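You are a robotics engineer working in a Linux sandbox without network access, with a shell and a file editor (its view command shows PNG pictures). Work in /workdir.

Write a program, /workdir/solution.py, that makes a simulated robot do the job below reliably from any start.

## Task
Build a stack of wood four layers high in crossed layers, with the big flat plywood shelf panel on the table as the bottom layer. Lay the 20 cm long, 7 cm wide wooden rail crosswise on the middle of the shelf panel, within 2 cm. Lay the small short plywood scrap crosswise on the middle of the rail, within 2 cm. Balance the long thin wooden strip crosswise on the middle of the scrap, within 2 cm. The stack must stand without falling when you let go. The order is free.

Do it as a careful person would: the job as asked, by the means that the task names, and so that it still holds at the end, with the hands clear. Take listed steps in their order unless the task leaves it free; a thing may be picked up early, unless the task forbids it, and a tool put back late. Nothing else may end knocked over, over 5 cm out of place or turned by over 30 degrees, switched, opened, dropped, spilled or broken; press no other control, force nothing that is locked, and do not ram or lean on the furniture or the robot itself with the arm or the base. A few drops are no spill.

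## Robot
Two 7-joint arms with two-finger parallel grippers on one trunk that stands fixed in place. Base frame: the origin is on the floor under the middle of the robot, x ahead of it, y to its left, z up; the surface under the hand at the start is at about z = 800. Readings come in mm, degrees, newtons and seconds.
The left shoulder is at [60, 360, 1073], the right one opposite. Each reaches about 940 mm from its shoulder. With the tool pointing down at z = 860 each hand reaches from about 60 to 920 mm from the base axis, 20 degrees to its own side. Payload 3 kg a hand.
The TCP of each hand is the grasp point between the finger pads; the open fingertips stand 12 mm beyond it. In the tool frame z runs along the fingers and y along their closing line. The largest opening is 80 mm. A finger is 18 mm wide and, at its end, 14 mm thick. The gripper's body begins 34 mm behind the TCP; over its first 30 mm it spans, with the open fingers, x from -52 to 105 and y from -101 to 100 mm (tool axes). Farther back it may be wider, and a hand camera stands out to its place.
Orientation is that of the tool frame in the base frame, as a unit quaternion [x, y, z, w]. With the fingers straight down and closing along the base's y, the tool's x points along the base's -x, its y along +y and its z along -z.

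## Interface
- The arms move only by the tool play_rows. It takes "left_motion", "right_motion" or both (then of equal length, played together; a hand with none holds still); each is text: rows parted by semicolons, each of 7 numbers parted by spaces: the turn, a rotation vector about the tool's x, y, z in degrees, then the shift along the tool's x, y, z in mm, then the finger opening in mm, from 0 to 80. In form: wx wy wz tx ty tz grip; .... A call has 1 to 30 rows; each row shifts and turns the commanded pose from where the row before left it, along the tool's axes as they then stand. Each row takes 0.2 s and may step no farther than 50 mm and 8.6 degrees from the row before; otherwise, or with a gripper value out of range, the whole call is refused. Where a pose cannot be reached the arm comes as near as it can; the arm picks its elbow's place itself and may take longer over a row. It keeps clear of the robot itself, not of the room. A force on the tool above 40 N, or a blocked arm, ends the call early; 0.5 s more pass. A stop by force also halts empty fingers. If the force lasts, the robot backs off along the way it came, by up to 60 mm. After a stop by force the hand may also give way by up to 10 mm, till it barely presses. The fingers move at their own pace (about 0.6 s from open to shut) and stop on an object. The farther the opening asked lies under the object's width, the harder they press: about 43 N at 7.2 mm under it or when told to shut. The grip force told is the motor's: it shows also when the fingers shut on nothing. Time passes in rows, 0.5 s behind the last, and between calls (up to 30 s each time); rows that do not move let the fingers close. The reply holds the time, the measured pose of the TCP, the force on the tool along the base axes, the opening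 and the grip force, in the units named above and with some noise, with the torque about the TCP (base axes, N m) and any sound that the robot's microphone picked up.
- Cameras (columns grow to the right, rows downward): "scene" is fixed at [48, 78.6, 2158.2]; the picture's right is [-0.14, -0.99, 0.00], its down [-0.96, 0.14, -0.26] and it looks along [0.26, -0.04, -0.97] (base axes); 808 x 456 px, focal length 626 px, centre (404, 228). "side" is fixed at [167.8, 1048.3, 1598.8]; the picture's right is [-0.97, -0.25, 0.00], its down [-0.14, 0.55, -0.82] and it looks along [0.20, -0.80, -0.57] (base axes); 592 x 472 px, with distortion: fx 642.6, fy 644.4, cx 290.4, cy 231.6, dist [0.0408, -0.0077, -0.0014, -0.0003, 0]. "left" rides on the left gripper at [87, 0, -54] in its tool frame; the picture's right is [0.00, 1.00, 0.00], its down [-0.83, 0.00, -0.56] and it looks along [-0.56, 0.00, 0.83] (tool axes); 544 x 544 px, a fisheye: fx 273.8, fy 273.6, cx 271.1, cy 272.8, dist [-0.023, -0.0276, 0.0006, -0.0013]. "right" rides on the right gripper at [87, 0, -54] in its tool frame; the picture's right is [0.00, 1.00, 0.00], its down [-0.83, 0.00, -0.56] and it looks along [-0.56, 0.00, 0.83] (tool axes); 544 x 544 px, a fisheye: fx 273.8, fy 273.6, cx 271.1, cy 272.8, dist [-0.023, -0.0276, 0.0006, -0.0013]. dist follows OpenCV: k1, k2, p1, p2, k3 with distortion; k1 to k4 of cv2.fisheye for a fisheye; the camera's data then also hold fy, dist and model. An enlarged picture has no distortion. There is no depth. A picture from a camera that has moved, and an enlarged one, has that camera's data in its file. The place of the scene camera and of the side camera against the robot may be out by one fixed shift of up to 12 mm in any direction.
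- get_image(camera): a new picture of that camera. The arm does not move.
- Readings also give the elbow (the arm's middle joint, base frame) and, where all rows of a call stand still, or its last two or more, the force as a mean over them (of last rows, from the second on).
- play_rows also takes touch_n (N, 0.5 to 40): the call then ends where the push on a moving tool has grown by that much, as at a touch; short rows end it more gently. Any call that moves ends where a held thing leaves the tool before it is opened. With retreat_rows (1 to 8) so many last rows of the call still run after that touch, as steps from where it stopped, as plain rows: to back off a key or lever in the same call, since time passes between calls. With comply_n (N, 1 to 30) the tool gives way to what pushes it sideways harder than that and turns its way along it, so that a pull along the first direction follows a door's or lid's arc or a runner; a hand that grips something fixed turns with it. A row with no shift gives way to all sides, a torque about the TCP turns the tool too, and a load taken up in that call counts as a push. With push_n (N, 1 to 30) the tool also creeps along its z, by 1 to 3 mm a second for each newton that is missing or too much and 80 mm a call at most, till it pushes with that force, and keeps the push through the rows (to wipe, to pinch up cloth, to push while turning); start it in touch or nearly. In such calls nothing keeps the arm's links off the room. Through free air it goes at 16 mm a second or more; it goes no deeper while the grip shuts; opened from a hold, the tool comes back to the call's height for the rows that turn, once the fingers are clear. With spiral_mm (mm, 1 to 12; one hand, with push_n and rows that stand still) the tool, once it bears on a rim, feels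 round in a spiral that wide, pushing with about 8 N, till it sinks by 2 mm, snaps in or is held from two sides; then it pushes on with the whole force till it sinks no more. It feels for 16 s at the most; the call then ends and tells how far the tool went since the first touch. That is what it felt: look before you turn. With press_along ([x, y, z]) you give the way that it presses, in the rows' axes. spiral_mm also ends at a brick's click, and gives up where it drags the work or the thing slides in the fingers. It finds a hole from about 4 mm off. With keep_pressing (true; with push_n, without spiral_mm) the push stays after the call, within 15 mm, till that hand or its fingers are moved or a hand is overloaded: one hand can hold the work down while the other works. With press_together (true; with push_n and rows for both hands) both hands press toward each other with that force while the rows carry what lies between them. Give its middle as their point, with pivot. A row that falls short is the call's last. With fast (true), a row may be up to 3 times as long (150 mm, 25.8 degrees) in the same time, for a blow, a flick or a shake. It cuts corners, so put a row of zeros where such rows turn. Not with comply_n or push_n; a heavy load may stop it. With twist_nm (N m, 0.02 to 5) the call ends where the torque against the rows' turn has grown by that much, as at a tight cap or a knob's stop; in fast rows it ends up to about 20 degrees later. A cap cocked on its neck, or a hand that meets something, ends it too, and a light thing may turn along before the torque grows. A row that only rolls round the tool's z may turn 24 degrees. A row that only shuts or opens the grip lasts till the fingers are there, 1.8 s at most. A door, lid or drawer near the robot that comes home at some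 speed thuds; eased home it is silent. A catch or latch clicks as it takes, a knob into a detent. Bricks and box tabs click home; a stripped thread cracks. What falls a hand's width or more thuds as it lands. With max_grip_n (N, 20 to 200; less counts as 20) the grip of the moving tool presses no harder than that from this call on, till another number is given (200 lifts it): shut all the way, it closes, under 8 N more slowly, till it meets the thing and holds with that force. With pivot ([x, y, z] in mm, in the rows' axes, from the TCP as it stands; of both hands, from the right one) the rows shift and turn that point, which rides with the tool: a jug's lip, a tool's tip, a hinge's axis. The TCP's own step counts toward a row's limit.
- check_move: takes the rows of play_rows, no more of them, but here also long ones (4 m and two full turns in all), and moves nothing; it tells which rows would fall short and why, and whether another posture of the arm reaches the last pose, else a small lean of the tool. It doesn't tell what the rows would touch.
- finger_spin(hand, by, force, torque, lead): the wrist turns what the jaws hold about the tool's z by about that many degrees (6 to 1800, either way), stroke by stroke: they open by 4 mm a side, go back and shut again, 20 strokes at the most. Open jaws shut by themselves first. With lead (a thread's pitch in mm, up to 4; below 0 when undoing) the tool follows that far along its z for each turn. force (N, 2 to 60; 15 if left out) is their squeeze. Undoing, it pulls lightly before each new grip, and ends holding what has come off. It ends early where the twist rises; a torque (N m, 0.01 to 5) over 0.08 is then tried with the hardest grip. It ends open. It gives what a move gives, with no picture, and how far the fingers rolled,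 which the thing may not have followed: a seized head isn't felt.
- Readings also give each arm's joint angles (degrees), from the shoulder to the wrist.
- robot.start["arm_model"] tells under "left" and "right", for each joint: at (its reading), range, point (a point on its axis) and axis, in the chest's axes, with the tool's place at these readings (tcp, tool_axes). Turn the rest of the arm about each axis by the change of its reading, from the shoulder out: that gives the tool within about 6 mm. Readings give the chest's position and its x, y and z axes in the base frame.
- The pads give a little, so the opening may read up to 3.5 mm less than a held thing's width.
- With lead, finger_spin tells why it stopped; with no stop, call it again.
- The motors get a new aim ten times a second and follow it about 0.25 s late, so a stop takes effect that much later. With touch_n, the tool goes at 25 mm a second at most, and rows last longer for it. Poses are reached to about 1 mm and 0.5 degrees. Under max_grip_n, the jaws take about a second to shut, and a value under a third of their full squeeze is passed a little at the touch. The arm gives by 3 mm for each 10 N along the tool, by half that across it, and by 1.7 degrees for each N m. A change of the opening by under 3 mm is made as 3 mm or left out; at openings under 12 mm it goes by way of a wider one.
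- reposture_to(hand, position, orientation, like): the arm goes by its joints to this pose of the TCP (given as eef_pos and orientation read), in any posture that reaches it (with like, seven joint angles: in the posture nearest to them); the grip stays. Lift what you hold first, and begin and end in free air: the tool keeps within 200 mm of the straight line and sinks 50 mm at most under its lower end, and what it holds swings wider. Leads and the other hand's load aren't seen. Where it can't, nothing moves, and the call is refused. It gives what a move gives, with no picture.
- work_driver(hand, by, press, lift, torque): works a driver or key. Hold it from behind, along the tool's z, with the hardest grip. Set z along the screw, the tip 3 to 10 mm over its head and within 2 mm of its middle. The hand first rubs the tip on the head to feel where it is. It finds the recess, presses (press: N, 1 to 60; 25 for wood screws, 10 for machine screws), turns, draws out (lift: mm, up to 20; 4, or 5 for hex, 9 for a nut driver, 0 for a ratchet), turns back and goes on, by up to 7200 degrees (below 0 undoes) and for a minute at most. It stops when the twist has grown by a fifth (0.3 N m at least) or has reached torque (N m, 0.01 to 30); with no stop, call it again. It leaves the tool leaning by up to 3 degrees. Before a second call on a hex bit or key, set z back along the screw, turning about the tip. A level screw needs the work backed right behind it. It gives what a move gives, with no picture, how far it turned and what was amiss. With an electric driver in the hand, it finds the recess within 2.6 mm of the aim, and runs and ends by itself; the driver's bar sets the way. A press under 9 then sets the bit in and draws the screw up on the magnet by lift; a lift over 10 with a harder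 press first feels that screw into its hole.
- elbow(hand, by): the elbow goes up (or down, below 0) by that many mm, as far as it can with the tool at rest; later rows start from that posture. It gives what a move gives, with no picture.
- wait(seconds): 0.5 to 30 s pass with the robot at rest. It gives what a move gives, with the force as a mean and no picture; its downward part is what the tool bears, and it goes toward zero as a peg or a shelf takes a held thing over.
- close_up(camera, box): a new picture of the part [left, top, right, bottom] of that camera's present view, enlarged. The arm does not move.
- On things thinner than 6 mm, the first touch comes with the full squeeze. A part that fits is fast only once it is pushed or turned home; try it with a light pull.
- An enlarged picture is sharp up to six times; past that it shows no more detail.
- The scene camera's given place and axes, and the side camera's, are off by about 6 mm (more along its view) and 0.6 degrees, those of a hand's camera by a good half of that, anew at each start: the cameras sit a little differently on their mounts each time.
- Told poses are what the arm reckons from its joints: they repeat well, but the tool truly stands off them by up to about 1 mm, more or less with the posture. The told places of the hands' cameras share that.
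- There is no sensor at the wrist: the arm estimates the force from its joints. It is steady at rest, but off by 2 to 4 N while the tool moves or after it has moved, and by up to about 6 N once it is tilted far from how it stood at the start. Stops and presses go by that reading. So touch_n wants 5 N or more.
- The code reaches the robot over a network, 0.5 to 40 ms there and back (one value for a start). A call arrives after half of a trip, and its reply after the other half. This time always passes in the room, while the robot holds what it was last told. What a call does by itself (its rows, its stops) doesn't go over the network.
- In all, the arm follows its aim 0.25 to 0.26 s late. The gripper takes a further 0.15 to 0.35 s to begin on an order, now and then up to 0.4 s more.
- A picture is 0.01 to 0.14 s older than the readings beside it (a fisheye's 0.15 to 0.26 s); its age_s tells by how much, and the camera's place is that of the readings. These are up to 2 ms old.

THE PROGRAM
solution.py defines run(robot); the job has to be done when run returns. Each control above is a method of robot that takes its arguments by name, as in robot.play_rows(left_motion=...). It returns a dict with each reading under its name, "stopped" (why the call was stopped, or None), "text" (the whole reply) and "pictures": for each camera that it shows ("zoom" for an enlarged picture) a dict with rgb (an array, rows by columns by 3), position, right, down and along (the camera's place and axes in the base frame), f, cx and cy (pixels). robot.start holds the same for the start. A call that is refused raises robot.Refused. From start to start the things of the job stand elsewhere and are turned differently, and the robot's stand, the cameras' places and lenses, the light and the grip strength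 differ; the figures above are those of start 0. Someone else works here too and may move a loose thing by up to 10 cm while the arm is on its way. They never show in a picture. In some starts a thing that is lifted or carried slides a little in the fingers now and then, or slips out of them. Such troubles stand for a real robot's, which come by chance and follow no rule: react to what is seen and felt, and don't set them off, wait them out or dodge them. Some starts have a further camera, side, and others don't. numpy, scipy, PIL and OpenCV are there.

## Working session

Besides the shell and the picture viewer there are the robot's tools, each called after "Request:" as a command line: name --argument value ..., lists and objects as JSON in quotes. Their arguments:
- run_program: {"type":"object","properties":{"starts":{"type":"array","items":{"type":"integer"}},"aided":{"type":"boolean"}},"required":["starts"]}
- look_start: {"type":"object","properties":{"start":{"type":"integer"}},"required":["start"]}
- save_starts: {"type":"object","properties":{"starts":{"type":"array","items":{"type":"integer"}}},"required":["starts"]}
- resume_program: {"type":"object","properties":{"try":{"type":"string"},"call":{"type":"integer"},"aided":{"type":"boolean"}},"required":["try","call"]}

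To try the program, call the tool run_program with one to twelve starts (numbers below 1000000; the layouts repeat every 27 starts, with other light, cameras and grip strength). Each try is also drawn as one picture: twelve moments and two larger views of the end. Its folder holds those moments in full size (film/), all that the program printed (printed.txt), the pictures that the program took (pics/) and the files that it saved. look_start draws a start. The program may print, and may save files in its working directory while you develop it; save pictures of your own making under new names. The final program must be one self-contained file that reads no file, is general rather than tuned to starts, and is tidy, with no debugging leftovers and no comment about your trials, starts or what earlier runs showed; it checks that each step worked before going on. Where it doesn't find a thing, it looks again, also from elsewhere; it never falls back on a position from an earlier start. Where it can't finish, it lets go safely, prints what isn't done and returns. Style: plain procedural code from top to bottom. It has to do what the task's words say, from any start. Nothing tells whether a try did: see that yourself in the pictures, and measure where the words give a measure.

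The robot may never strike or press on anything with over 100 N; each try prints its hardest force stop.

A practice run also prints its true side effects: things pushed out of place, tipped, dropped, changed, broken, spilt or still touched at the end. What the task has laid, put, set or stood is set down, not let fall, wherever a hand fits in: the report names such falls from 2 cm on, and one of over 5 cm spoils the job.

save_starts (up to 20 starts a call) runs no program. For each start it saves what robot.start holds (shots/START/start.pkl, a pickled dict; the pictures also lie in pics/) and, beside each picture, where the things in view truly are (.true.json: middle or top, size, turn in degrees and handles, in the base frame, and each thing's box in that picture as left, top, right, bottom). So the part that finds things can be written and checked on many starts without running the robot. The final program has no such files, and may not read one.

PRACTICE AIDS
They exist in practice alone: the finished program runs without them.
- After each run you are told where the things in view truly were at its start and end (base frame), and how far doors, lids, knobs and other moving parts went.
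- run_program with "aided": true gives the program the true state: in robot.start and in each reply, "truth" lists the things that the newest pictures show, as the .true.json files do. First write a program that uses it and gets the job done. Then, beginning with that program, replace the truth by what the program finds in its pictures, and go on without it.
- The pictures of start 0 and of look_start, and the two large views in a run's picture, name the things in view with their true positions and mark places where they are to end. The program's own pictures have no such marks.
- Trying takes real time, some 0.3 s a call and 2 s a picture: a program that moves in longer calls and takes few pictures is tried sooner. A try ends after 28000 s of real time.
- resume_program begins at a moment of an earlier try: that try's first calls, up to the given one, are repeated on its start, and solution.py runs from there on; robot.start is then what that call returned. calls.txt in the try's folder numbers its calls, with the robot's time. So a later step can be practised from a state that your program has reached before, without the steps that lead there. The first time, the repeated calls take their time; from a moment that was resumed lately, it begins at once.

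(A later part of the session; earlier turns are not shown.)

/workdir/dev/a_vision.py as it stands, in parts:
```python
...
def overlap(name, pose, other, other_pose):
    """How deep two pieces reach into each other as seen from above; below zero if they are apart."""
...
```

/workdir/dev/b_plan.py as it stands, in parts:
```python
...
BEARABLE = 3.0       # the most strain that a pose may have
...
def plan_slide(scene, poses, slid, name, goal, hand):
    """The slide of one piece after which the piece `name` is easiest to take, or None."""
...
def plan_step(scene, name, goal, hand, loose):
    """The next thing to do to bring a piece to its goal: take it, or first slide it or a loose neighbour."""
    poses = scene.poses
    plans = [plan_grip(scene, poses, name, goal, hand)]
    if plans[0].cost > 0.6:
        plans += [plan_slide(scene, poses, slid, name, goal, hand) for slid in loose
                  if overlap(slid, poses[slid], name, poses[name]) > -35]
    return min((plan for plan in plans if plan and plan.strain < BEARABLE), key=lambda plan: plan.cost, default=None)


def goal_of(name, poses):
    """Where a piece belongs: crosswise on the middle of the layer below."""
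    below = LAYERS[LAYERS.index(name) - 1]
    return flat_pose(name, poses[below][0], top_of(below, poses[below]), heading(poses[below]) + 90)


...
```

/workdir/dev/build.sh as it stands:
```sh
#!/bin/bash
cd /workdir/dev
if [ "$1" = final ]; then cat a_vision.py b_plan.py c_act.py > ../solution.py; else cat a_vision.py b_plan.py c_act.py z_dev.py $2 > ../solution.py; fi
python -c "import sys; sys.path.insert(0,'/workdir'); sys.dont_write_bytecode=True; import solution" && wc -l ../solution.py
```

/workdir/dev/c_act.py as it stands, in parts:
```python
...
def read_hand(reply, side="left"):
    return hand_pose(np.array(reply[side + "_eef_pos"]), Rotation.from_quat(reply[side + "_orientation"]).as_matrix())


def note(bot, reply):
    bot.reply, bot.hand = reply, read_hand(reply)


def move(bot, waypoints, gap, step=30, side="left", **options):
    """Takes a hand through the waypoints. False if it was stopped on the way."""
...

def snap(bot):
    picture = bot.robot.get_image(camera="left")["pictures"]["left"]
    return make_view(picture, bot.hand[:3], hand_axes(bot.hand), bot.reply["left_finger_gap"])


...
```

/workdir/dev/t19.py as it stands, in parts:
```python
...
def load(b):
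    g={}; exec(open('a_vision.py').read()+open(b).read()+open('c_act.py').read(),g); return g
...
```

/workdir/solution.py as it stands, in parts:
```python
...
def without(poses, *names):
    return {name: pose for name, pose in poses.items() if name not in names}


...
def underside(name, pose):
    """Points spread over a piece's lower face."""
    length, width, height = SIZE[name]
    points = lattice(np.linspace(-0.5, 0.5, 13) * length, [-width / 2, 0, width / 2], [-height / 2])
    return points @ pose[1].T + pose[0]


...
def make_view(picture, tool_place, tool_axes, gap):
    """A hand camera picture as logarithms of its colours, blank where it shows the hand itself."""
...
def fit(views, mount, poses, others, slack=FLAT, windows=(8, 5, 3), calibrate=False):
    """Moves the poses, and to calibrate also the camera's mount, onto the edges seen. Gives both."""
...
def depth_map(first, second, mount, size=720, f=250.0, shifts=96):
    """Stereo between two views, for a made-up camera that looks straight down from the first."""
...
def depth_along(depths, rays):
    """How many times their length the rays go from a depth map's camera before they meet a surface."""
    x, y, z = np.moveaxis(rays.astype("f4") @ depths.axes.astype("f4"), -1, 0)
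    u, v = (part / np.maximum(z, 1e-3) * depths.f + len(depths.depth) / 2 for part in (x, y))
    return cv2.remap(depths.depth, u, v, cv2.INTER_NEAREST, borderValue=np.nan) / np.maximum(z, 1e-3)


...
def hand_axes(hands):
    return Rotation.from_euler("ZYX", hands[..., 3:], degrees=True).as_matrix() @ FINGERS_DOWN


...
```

View /workdir/dev/m1.png

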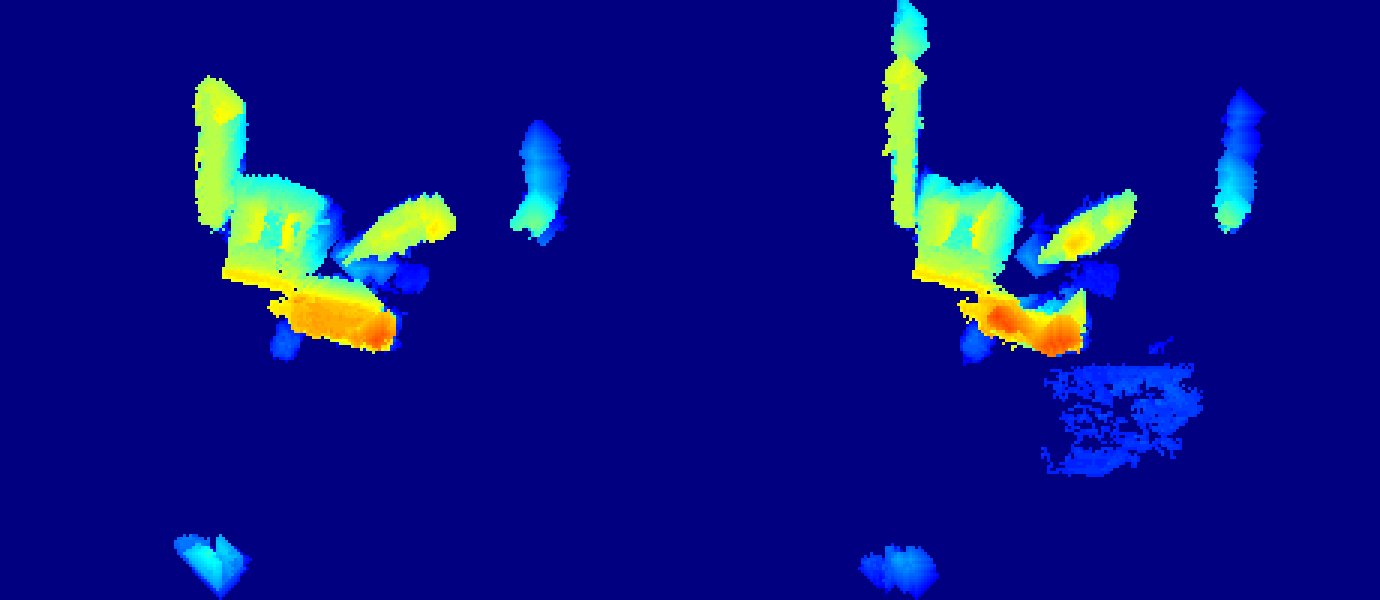

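```bash
cd /workdir/dev && awk '{n=substr($1,2,length($1)-2)+0} n>=44 && n<=58' /workdir/runs/032_start25/log.txt | sed -e 's/  */ /g' -e 's/\[ /[/g' | cut -c1-200; cat > t25.py <<'E'
import sys,pickle,glob; sys.path.insert(0,'/workdir'); sys.dont_write_bytecode=True
from solution import *
def errs(run,lo,hi):
    d=pickle.load(open('/workdir/runs/%s/dev.pkl'%run,'rb'))
    P=[p for p in d['pics'] if lo<=p['n']<=hi]
    after=[p for p in d['pics'] if p['n']>hi][0]; poses,mount=after['poses'],after['mount']
    views=[make_view(p['pic'],p['hand'][:3],hand_axes(p['hand']),p['gap']) for p in P]
    pts=underside('panel',poses['panel'])*[1,1,0]*0.8+poses['panel'][0]*[.2,.2,0]+[0,0,817.6]
    for i in range(0,6,3):
        v=views[i:i+3]; out=[]
        for k in range(3):
            dm=depth_map(v[k],v[(k+1)%3],mount); rays=(pts-dm.place)[None]
            out.append(np.nanmedian((depth_along(dm,rays)-1)*rays[...,2]))
        print(run,[p['n'] for p in P[i:i+3]],'panel seen too high by',np.array(out), 'age',[p['pic'].get('age_s') for p in P[i:i+3]])
errs('032_start25',0,29); errs('032_start25',39,71); errs('032_start25',104,144)
errs('032_start183',0,31); errs('032_start183',71,108); errs('032_start8',0,29); errs('032_start8',107,133)
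errs('031_start156',0,29); errs('031_start156',39,94); errs('031_start2',0,41); errs('031_start2',51,102)
E
python t25.py 2>&1 | grep -v Warn
```

```text
[44] lift_elbow room 114
[45] . play_rows rows 7 [423.1 132.4 1216. 9.8 0. 0. ] F [-0.2 0.6 0.4] gap 0.0 elb 58 q [5 -26 22 122 9 83 33] 
[46] like off 1.2 moved 0.5 took 1.2
[46] . reposture_to rows 1 [422.9 132. 1215.8 9.8 0. 0. ] F [0.3 0.4 0.3] gap 0.0 elb 21 q [22 -24 8 122 3 82 39] 
[46] lift_elbow room 114
[47] . play_rows rows 7 [439.7 -17.2 1215.7 19.8 0.1 0.1] F [-0.5 0.8 0.8] gap 0.0 elb 9 q [24 -5 20 103 2 82 63] 
[48] like off 9.7 moved 0.3 took 1.2
[48] . reposture_to rows 1 [439.5 -17. 1215.8 19.8 0.1 0.1] F [-0.8 0.8 1. ] gap 0.0 elb 5 q [33 -5 12 103 1 82 64] 
[48] lift_elbow room 114
[49] lift_elbow room 114
[50] . play_rows rows 4 [391. -31. 1216.3 19.9 -0.1 0.1] F [0. 1.6 1. ] gap 0.0 elb 12 q [34 -9 14 107 2 82 68] 
[51] like off 4.4 moved 0.2 took 1.1
[51] . reposture_to rows 1 [390.9 -31.2 1216.3 19.9 -0.1 0.1] F [1.2 1.8 -1.2] gap 0.0 elb 3 q [46 -9 4 107 0 82 69] 
[51] lift_elbow room 114
[52] lift_elbow room 107
[53] . play_rows rows 4 [426.8 -66. 1216.1 19.9 -0.1 0.1] F [0.3 0.6 0.7] gap 0.0 elb 1 q [45 0 4 97 0 83 69] 
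[53] lift_elbow room 107
[54] lift_elbow room 84
[55] . play_rows rows 7 [513.5 69.9 1215.7 17. 0.1 -0.2] F [-0.1 -0.1 0.7] gap 0.0 elb 2 q [36 -4 -4 102 0 82 50] 
[55] lift_elbow room 84
[56] . play_rows rows 7 [602. 204. 1216.3 13. -0. 0.1] F [0.6 0.5 -0.3] gap 0.0 elb 1 q [28 0 -12 97 0 83 29] 
[57] like off 11.7 moved 0.2 took 1.2
[57] . reposture_to rows 1 [602. 204.2 1216.3 13. -0. 0.1] F [0.5 0.4 -0.3] gap 0.0 elb 1 q [28 0 -12 97 0 83 29] 
[57] lift_elbow room 84
[58] . play_rows rows 7 [687.7 340.4 1216.1 10.1 -0.2 0.2] F [0.2 0.3 -0.4] gap 0.0 elb 15 q [17 14 -18 80 4 87 10] 
032_start25 [4, 6, 8] panel seen too high by [-7.9 -8.7 -4.6] age [0.198, 0.207, 0.213]
032_start25 [12, 14, 16] panel seen too high by [ -0.5  -3.  -10.3] age [0.204, 0.213, 0.205]
032_start25 [40, 42, 44] panel seen too high by [28.  31.8  6.7] age [0.209, 0.224, 0.216]
032_start25 [49, 52, 54] panel seen too high by [-0.  -6.8 12.7] age [0.211, 0.207, 0.199]
032_start25 [109, 111, 113] panel seen too high by [  0.7 -11.9   0.9] age [0.194, 0.196, 0.211]
032_start25 [118, 120, 122] panel seen too high by [ 2.2 -8.  16.5] age [0.194, 0.196, 0.211]
032_start183 [4, 6, 8] panel seen too high by [ -8.6 -15.4   0.8] age [0.2, 0.215, 0.2]
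032_start183 [11, 13, 15] panel seen too high by [-2.  -3.9 -0.4] age [0.211, 0.206, 0.201]
032_start183 [75, 77, 79] panel seen too high by [ 0.2 -2.7  4.6] age [0.202, 0.198, 0.216]
032_start183 [83, 86, 88] panel seen too high by [-5.2 -6.  -1.9] age [0.222, 0.215, 0.223]
032_start8 [5, 7, 9] panel seen too high by [-4.3 -9.9 -2. ] age [0.177, 0.162, 0.184]
032_start8 [13, 15, 17] panel seen too high by [0.4 2.3 6. ] age [0.164, 0.176, 0.188]
032_start8 [108, 110, 112] panel seen too high by [ -1.8 -10.2   3.4] age [0.16, 0.162, 0.187]
032_start8 [115, 117, 119] panel seen too high by [-3.7  0.5 -9.4] age [0.176, 0.191, 0.183]
031_start156 [4, 6, 8] panel seen too high by [-10.1 -13.9   0.2] age [0.218, 0.221, 0.221]
031_start156 [11, 13, 15] panel seen too high by [ 0.2 -1.  -1.8] age [0.217, 0.221, 0.204]
031_start156 [40, 42, 44] panel seen too high by [ 2.6  1.2 -4.5] age [0.193, 0.2, 0.203]
031_start156 [52, 60, 62] panel seen too high by [  4.9   8.8 -10.2] age [0.216, 0.196, 0.2]
031_start2 [5, 7, 9] panel seen too high by [-17.   -2.4 -22.4] age [0.163, 0.173, 0.177]
031_start2 [12, 14, 16] panel seen too high by [-8.1 -6.5 -8.7] age [0.169, 0.18, 0.18]
031_start2 [52, 54, 56] panel seen too high by [-1.  -7.4 11.9] age [0.18, 0.16, 0.183]
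031_start2 [61, 63, 65] panel seen too high by [-0.4 -1.6  5.4] age [0.167, 0.181, 0.161]
```

```bash
cd /workdir/dev && awk '{n=substr($1,2,length($1)-2)+0} n>=38 && n<=44' /workdir/runs/032_start25/log.txt | sed -e 's/  */ /g' -e 's/\[ /[/g' | cut -c1-200; sed -n 38,45p ../runs/032_start25/calls.txt; cat > t26.py <<'E'
# per-picture orientation error from the fit of the pieces with the true poses
import sys,pickle,glob; sys.path.insert(0,'/workdir'); sys.dont_write_bytecode=True
from solution import *
np.set_printoptions(precision=2,suppress=True)
d=pickle.load(open('/workdir/runs/032_start25/dev.pkl','rb'))
P=[p for p in d['pics'] if 39<=p['n']<=44 or p['n']<9 or 108<=p['n']<=113]
after=[p for p in d['pics'] if p['n']>71][0]; poses,mount=after['poses'],after['mount']
for p in P:
    v=make_view(p['pic'],p['hand'][:3],hand_axes(p['hand']),p['gap'])
    out=[]
    for n in ('panel','strip','scrap'):
        q=fit([v],mount,{n:poses[n]},without(poses,n,'rail'))[0][n]; out.append((q[0]-poses[n][0])[:2])
    print(p['n'],p['hand'],*out)
E
python t26.py 2>&1 | grep -v Warn
```

```text
[38] confirm rail 0.35 [484.1 298.1 809.5] err(-45.9 51.1 0.5 -2.1)
[38] inspect False
[38] lift_elbow room 180
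[39] . play_rows rows 9 [420.5 330.9 1216. -0.2 0.1 -0. ] F [-0.2 0.5 0. ] gap 0.0 elb 9 q [2 -36 2 131 1 85 3] 
[39] lift_elbow room 180
[40] lift_elbow room 201
[41] . play_rows rows 4 [370.5 316.6 1216.3 0.5 -0. 0.1] F [-0.3 1. -0.5] gap 0.0 elb 22 q [2 -44 4 137 3 88 5] 
[41] lift_elbow room 201
[42] lift_elbow room 201
[43] . play_rows rows 4 [406.6 282.1 1215.9 -0.2 -0. -0.3] F [0.4 0.8 0.2] gap 0.0 elb 29 q [3 -37 7 132 4 85 8] 
[43] lift_elbow room 201
[44] lift_elbow room 114
38 83.0 s get_image
39 86.0 s play_rows
40 86.0 s get_image
41 87.5 s play_rows
42 87.5 s get_image
43 89.0 s play_rows
44 89.0 s get_image
45 92.0 s play_rows
4 [ 437.1   300.9  1216.6     0.11   -0.23    0.11] [ 0.28 -0.54] [0.56 0.14] [-0.91 -0.05]
6 [ 388.7   287.8  1216.1    -0.34   -0.12   -0.23] [-0.7   0.39] [0.04 0.59] [-1.15  1.1 ]
8 [ 424.9   251.5  1215.9     0.23   -0.11   -0.11] [ 0.06 -0.8 ] [ 0.25 -0.76] [-1.33 -0.95]
40 [ 420.5   330.9  1216.     -0.23    0.11   -0.  ] [-0.78  0.46] [0.02 0.66] [-1.45  0.81]
42 [ 370.5   316.6  1216.3     0.46   -0.      0.11] [ 2.73 -0.01] [-0.46  0.52] [-0.5   3.22]
44 [ 406.6   282.1  1215.9    -0.23   -0.     -0.34] [-0.1  -0.29] [ 0.36 -0.02] [-1.03 -0.23]
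109 [ 454.5   300.2  1216.      0.11   -0.      0.11] [-0.67  0.48] [0.08 1.16] [0.   0.68]
111 [ 405.7   286.5  1216.2     0.      0.      0.11] [-0.78  0.49] [-0.22  0.99] [-2.32 -0.17]
113 [ 440.9   250.4  1215.9     0.11    0.11   -0.34] [ 0.  -0.1] [0.13 1.12] [-1.31 -0.72]
```

```bash
cd /workdir/dev && cat > probe.py <<'E'


def run(robot):
    np.set_printoptions(precision=2, suppress=True, linewidth=200)
    bot = SimpleNamespace(robot=robot, reply=robot.start, hand=read_hand(robot.start))
    for goal in ([370.6, 316.9, 1216, 0, 0, 0], [406.6, 282.1, 1216, 0, 0, 0], [420, 331, 1216, 0, 0, 0], [370.6, 316.9, 1216, 0, 0, 0]):
        move(bot, [np.array(goal, float)], 0, 35)
        pics = []
        for k in range(4):
            r = robot.get_image(camera="left"); p = r["pictures"]["left"]; pics.append((r["time"], p, np.array(bot.reply["left_joint angles"])))
            note(bot, robot.wait(seconds=0.5))
        last = pics[-1][1]; A = np.array([last[k] for k in ("right", "down", "along")])
        g0 = cv2.cvtColor(last["rgb"], cv2.COLOR_RGB2GRAY)
        pts = cv2.goodFeaturesToTrack(g0[:330], 300, 0.01, 8)
        for t, p, q in pics:
            B = np.array([p[k] for k in ("right", "down", "along")])
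            moved = cv2.calcOpticalFlowPyrLK(g0, cv2.cvtColor(p["rgb"], cv2.COLOR_RGB2GRAY), pts, None)[0]
            flow = (moved - pts)[:, 0]
            print("%.1f" % t, "told turn", Rotation.from_matrix(B @ A.T).as_rotvec(degrees=True), "told shift", np.array(p["position"]) - last["position"], "flow deg", np.degrees(np.median(flow, 0) / 273), "mean abs %.2f" % np.degrees(np.median(np.linalg.norm(flow, axis=1)) / 273), q)
        print()
E
cat a_vision.py b_plan.py c_act.py probe.py > ../solution.py
```

```text
(no output)
```

Request:
resume_program --try "032_start25" --call 39 --aided true

```text
start 25: the program crashed; ended at 87 s after 2 calls; force stops 0; side effects: none; picture: runs/033_start25/film.png
truly, at the start (base frame, mm): fir rail middle [485.0, 298.0, 809.0], turned -180.0 degrees; plywood shelf panel middle [360.0, -170.0, 809.0], turned 90.0 degrees; plywood scrap middle [718.0, 362.0, 809.0], turned 180.0 degrees; fir trim strip middle [349.0, 361.0, 806.0], turned 180.0 degrees; beige impact driver square bit middle [677.0, 42.0, 1008.0], turned to 0.0 degrees (shut 0.0, open 360.0); brad nailer middle [556.0, 59.0, 966.0], turned 78.0 degrees; beige brad nailer trigger middle [550.0, 31.0, 960.0], slid to -0.0 (shut 0.0, open 7.0); beige impact driver direction switch middle [733.0, -61.0, 971.0], slid to 4.0 (shut -4.0, open 4.0); impact driver middle [738.0, -61.0, 942.0], turned 120.0 degrees; beige impact driver trigger middle [735.0, -57.0, 949.0], slid to -0.0 (shut 0.0, open 7.0); beige brad nailer depth dial middle [597.0, 149.0, 1068.0], turned to 90.0 degrees (shut 0.0, open 180.0); screw carton first flap middle [728.0, 147.0, 1030.0], turned to 55.0 degrees (shut 0.0, open 170.0); beige brad nailer safety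 tip middle [582.0, 182.0, 1058.0], slid to -0.0 (shut 0.0, open 7.0); pack two right latch middle [584.0, 1.0, 824.0], turned to -0.0 degrees (shut 0.0, open 8.0); glue bottle middle [645.0, -56.0, 817.0], turned -12.0 degrees; glue bottle cap middle [659.0, 10.0, 817.0], turned -12.0 degrees
truly, at the end (base frame, mm): fir rail middle [530.0, 247.0, 809.0], turned -178.0 degrees; plywood shelf panel middle [360.0, -170.0, 809.0], turned 90.0 degrees; plywood scrap middle [718.0, 362.0, 809.0], turned 180.0 degrees; fir trim strip middle [349.0, 361.0, 806.0], turned 180.0 degrees; beige brad nailer safety tip middle [582.0, 182.0, 1058.0], slid to -0.0 (shut 0.0, open 7.0); beige brad nailer depth dial middle [597.0, 149.0, 1068.0], turned to 90.0 degrees (shut 0.0, open 180.0); screw carton lid middle [656.0, 217.0, 1035.0], turned to 147.1 degrees (shut 0.0, open 175.0); brad nailer middle [556.0, 59.0, 966.0], turned 78.0 degrees; beige brad nailer trigger middle [550.0, 31.0, 960.0], slid to -0.0 (shut 0.0, open 7.0); screw carton second flap middle [749.0, 243.0, 1023.0], turned to 36.0 degrees (shut 0.0, open 170.0); screw carton first flap middle [728.0, 147.0, 1030.0], turned to 55.0 degrees (shut 0.0, open 170.0); tape measure middle [515.0, 165.0, 833.0], turned 160.0 degrees
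truly, parts that move: beige impact driver square bit turns from 0 (shut) to 360 (open) degrees: 0 at the start, 0 to 0 on the way, 0 at the end; beige brad nailer trigger slides from 0 (shut) to 7 (open) mm: -0 at the start, -0 to -0 on the way, -0 at the end; beige impact driver direction switch slides from -4 (shut) to 4 (open) mm: 4 at the start, 4 to 4 on the way, 4 at the end; beige impact driver trigger slides from 0 (shut) to 7 (open) mm: -0 at the start, -0 to -0 on the way, -0 at the end; beige brad nailer depth dial turns from 0 (shut) to 180 (open) degrees: 90 at the start, 90 to 90 on the way, 90 at the end; screw carton first flap turns from 0 (shut) to 170 (open) degrees: 55 at the start, 55 to 55 on the way, 55 at the end; beige brad nailer safety tip slides from 0 (shut) to 7 (open) mm: -0 at the start, -0 to -0 on the way, -0 at the end; pack two right latch turns from 0 (shut) to 8 (open) degrees: -0 at the start, -0 to -0 on the way, -0 at the end
Traceback (most recent call last):
  File "solution.py", line 1181, in run
    r = robot.get_image(camera="left"); p = r["pictures"]["left"]; pics.append((r["time"], p, np.array(bot.reply["left_joint angles"])))
                                                                                ~^^^^^^^^
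KeyError: 'time'
```

```bash
cd /workdir/dev && sed -i 's/pics.append((r\["time"\], p/pics.append((bot.reply["time"], p/' probe.py && cat a_vision.py b_plan.py c_act.py probe.py > ../solution.py
```

```text
(no output)
```

Request:
resume_program --try "032_start25" --call 39 --aided true

```text
start 25: the program ran to its end; ended at 108 s after 36 calls; force stops 0; side effects: none; picture: runs/034_start25/film.png
truly, at the start (base frame, mm): fir rail middle [485.0, 298.0, 809.0], turned -180.0 degrees; plywood shelf panel middle [360.0, -170.0, 809.0], turned 90.0 degrees; plywood scrap middle [718.0, 362.0, 809.0], turned 180.0 degrees; fir trim strip middle [349.0, 361.0, 806.0], turned 180.0 degrees; beige impact driver square bit middle [677.0, 42.0, 1008.0], turned to 0.0 degrees (shut 0.0, open 360.0); brad nailer middle [556.0, 59.0, 966.0], turned 78.0 degrees; beige brad nailer trigger middle [550.0, 31.0, 960.0], slid to -0.0 (shut 0.0, open 7.0); beige impact driver direction switch middle [733.0, -61.0, 971.0], slid to 4.0 (shut -4.0, open 4.0); impact driver middle [738.0, -61.0, 942.0], turned 120.0 degrees; beige impact driver trigger middle [735.0, -57.0, 949.0], slid to -0.0 (shut 0.0, open 7.0); beige brad nailer depth dial middle [597.0, 149.0, 1068.0], turned to 90.0 degrees (shut 0.0, open 180.0); screw carton first flap middle [728.0, 147.0, 1030.0], turned to 55.0 degrees (shut 0.0, open 170.0); beige brad nailer safety tip middle [582.0, 182.0, 1058.0], slid to -0.0 (shut 0.0, open 7.0); pack two right latch middle [584.0, 1.0, 824.0], turned to -0.0 degrees (shut 0.0, open 8.0); glue bottle middle [645.0, -56.0, 817.0], turned -12.0 degrees; glue bottle cap middle [659.0, 10.0, 817.0], turned -12.0 degrees
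truly, at the end (base frame, mm): fir rail middle [530.0, 247.0, 809.0], turned -178.0 degrees; plywood shelf panel middle [360.0, -170.0, 809.0], turned 90.0 degrees; plywood scrap middle [718.0, 362.0, 809.0], turned 180.0 degrees; fir trim strip middle [349.0, 361.0, 806.0], turned 180.0 degrees; beige brad nailer safety tip middle [582.0, 182.0, 1058.0], slid to -0.0 (shut 0.0, open 7.0); beige brad nailer depth dial middle [597.0, 149.0, 1068.0], turned to 90.0 degrees (shut 0.0, open 180.0); screw carton lid middle [656.0, 217.0, 1035.0], turned to 147.1 degrees (shut 0.0, open 175.0); brad nailer middle [556.0, 59.0, 966.0], turned 78.0 degrees; beige brad nailer trigger middle [550.0, 31.0, 960.0], slid to -0.0 (shut 0.0, open 7.0); screw carton second flap middle [749.0, 243.0, 1023.0], turned to 36.0 degrees (shut 0.0, open 170.0); screw carton first flap middle [728.0, 147.0, 1030.0], turned to 55.0 degrees (shut 0.0, open 170.0); tape measure middle [515.0, 165.0, 833.0], turned 160.0 degrees
truly, parts that move: beige impact driver square bit turns from 0 (shut) to 360 (open) degrees: 0 at the start, 0 to 0 on the way, 0 at the end; beige brad nailer trigger slides from 0 (shut) to 7 (open) mm: -0 at the start, -0 to -0 on the way, -0 at the end; beige impact driver direction switch slides from -4 (shut) to 4 (open) mm: 4 at the start, 4 to 4 on the way, 4 at the end; beige impact driver trigger slides from 0 (shut) to 7 (open) mm: -0 at the start, -0 to -0 on the way, -0 at the end; beige brad nailer depth dial turns from 0 (shut) to 180 (open) degrees: 90 at the start, 90 to 90 on the way, 90 at the end; screw carton first flap turns from 0 (shut) to 170 (open) degrees: 55 at the start, 55 to 55 on the way, 55 at the end; beige brad nailer safety tip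 slides from 0 (shut) to 7 (open) mm: -0 at the start, -0 to -0 on the way, -0 at the end; pack two right latch turns from 0 (shut) to 8 (open) degrees: -0 at the start, -0 to -0 on the way, -0 at the end
87.3 told turn [ 0.02 -0.01  0.02] told shift [-0.2 -0.1  0. ] flow deg [0.06 0.09] mean abs 0.19 [  2.3 -44.4   3.9 136.6   2.6  87.8   5.3]
88.3 told turn [-0.  0.  0.] told shift [0. 0. 0.] flow deg [-0.  0.] mean abs 0.01 [  2.3 -44.4   3.9 136.6   2.6  87.8   5.3]
89.3 told turn [ 0. -0.  0.] told shift [0. 0. 0.] flow deg [0.01 0.01] mean abs 0.04 [  2.3 -44.4   3.9 136.6   2.6  87.8   5.3]
90.4 told turn [ 0. -0. -0.] told shift [0. 0. 0.] flow deg [0. 0.] mean abs 0.00 [  2.3 -44.4   3.9 136.6   2.6  87.8   5.3]

92.7 told turn [0.01 0.   0.01] told shift [0.  0.  0.1] flow deg [-0.01  0.04] mean abs 0.10 [  3.3 -37.1   6.6 132.    4.4  84.9   8. ]
93.8 told turn [0. 0. 0.] told shift [0. 0. 0.] flow deg [0.01 0.01] mean abs 0.06 [  3.3 -37.1   6.6 132.    4.4  84.9   8. ]
94.8 told turn [-0.  0.  0.] told shift [0. 0. 0.] flow deg [0.01 0.01] mean abs 0.04 [  3.3 -37.1   6.6 132.    4.4  84.9   8. ]
95.8 told turn [-0. -0.  0.] told shift [0. 0. 0.] flow deg [0. 0.] mean abs 0.00 [  3.3 -37.1   6.6 132.    4.4  84.9   8. ]

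98.2 told turn [-0.    0.01  0.  ] told shift [ 0.   0.2 -0.1] flow deg [0.01 0.03] mean abs 0.09 [  1.3 -35.8   2.5 131.2   1.4  84.5   3. ]
99.2 told turn [ 0. -0.  0.] told shift [0. 0. 0.] flow deg [ 0. -0.] mean abs 0.01 [  1.3 -35.8   2.5 131.2   1.4  84.5   3. ]
100.2 told turn [-0.  0. -0.] told shift [0. 0. 0.] flow deg [-0.01 -0.01] mean abs 0.04 [  1.3 -35.8   2.5 131.2   1.4  84.5   3. ]
101.2 told turn [-0.  0. -0.] told shift [0. 0. 0.] flow deg [0. 0.] mean abs 0.00 [  1.3 -35.8   2.5 131.2   1.4  84.5   3. ]

103.6 told turn [0.01 0.01 0.  ] told shift [-0.1  0.   0. ] flow deg [-0.01 -0.02] mean abs 0.05 [  2.1 -44.2   3.9 136.6   2.7  87.6   5.2]
104.6 told turn [-0. -0. -0.] told shift [0. 0. 0.] flow deg [-0.01 -0.  ] mean abs 0.03 [  2.1 -44.2   3.9 136.6   2.6  87.6   5.1]
105.7 told turn [ 0.  0. -0.] told shift [0. 0. 0.] flow deg [-0.01 -0.01] mean abs 0.03 [  2.1 -44.2   3.9 136.6   2.6  87.6   5.1]
106.7 told turn [ 0.  0. -0.] told shift [0. 0. 0.] flow deg [0. 0.] mean abs 0.00 [  2.1 -44.2   3.9 136.6   2.6  87.6   5.1]
```

```bash
cd /workdir/dev && python - <<'E'
s=open('c_act.py').read()
old='''def snap(bot):
    picture ='''
new='''def snap(bot):
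    """A view from the hand camera, once the arm has come to rest."""
    note(bot, bot.robot.wait(seconds=0.5))
    picture ='''
assert old in s
open('c_act.py','w').write(s.replace(old,new))
s=open('b_plan.py').read()
old=s[s.index('    if plans[0].cost > 0.6:'):s.index('def goal_of')]
new='''    if plans[0].cost > 0.6:
        slides = [plan_slide(scene, poses, slid, name, goal, hand) for slid in loose
                  if overlap(slid, poses[slid], name, poses[name]) > -35]
        plans += [plan for plan in slides if plan and plan.strain < BEARABLE]
    best = min(plans, key=lambda plan: plan.cost)
    return best if best.strain < BEARABLE else None


'''
s=s.replace(old,new)
s=s.replace('''"""The next thing to do to bring a piece to its goal: take it, or first slide it or a loose neighbour."""''','''"""The next step that brings a piece to its goal (taking it, or sliding it or a loose neighbour), or None."""''')
open('b_plan.py','w').write(s)
E
./build.sh; awk 'length>120' a_vision.py b_plan.py c_act.py
```

```text
1258 ../solution.py
```

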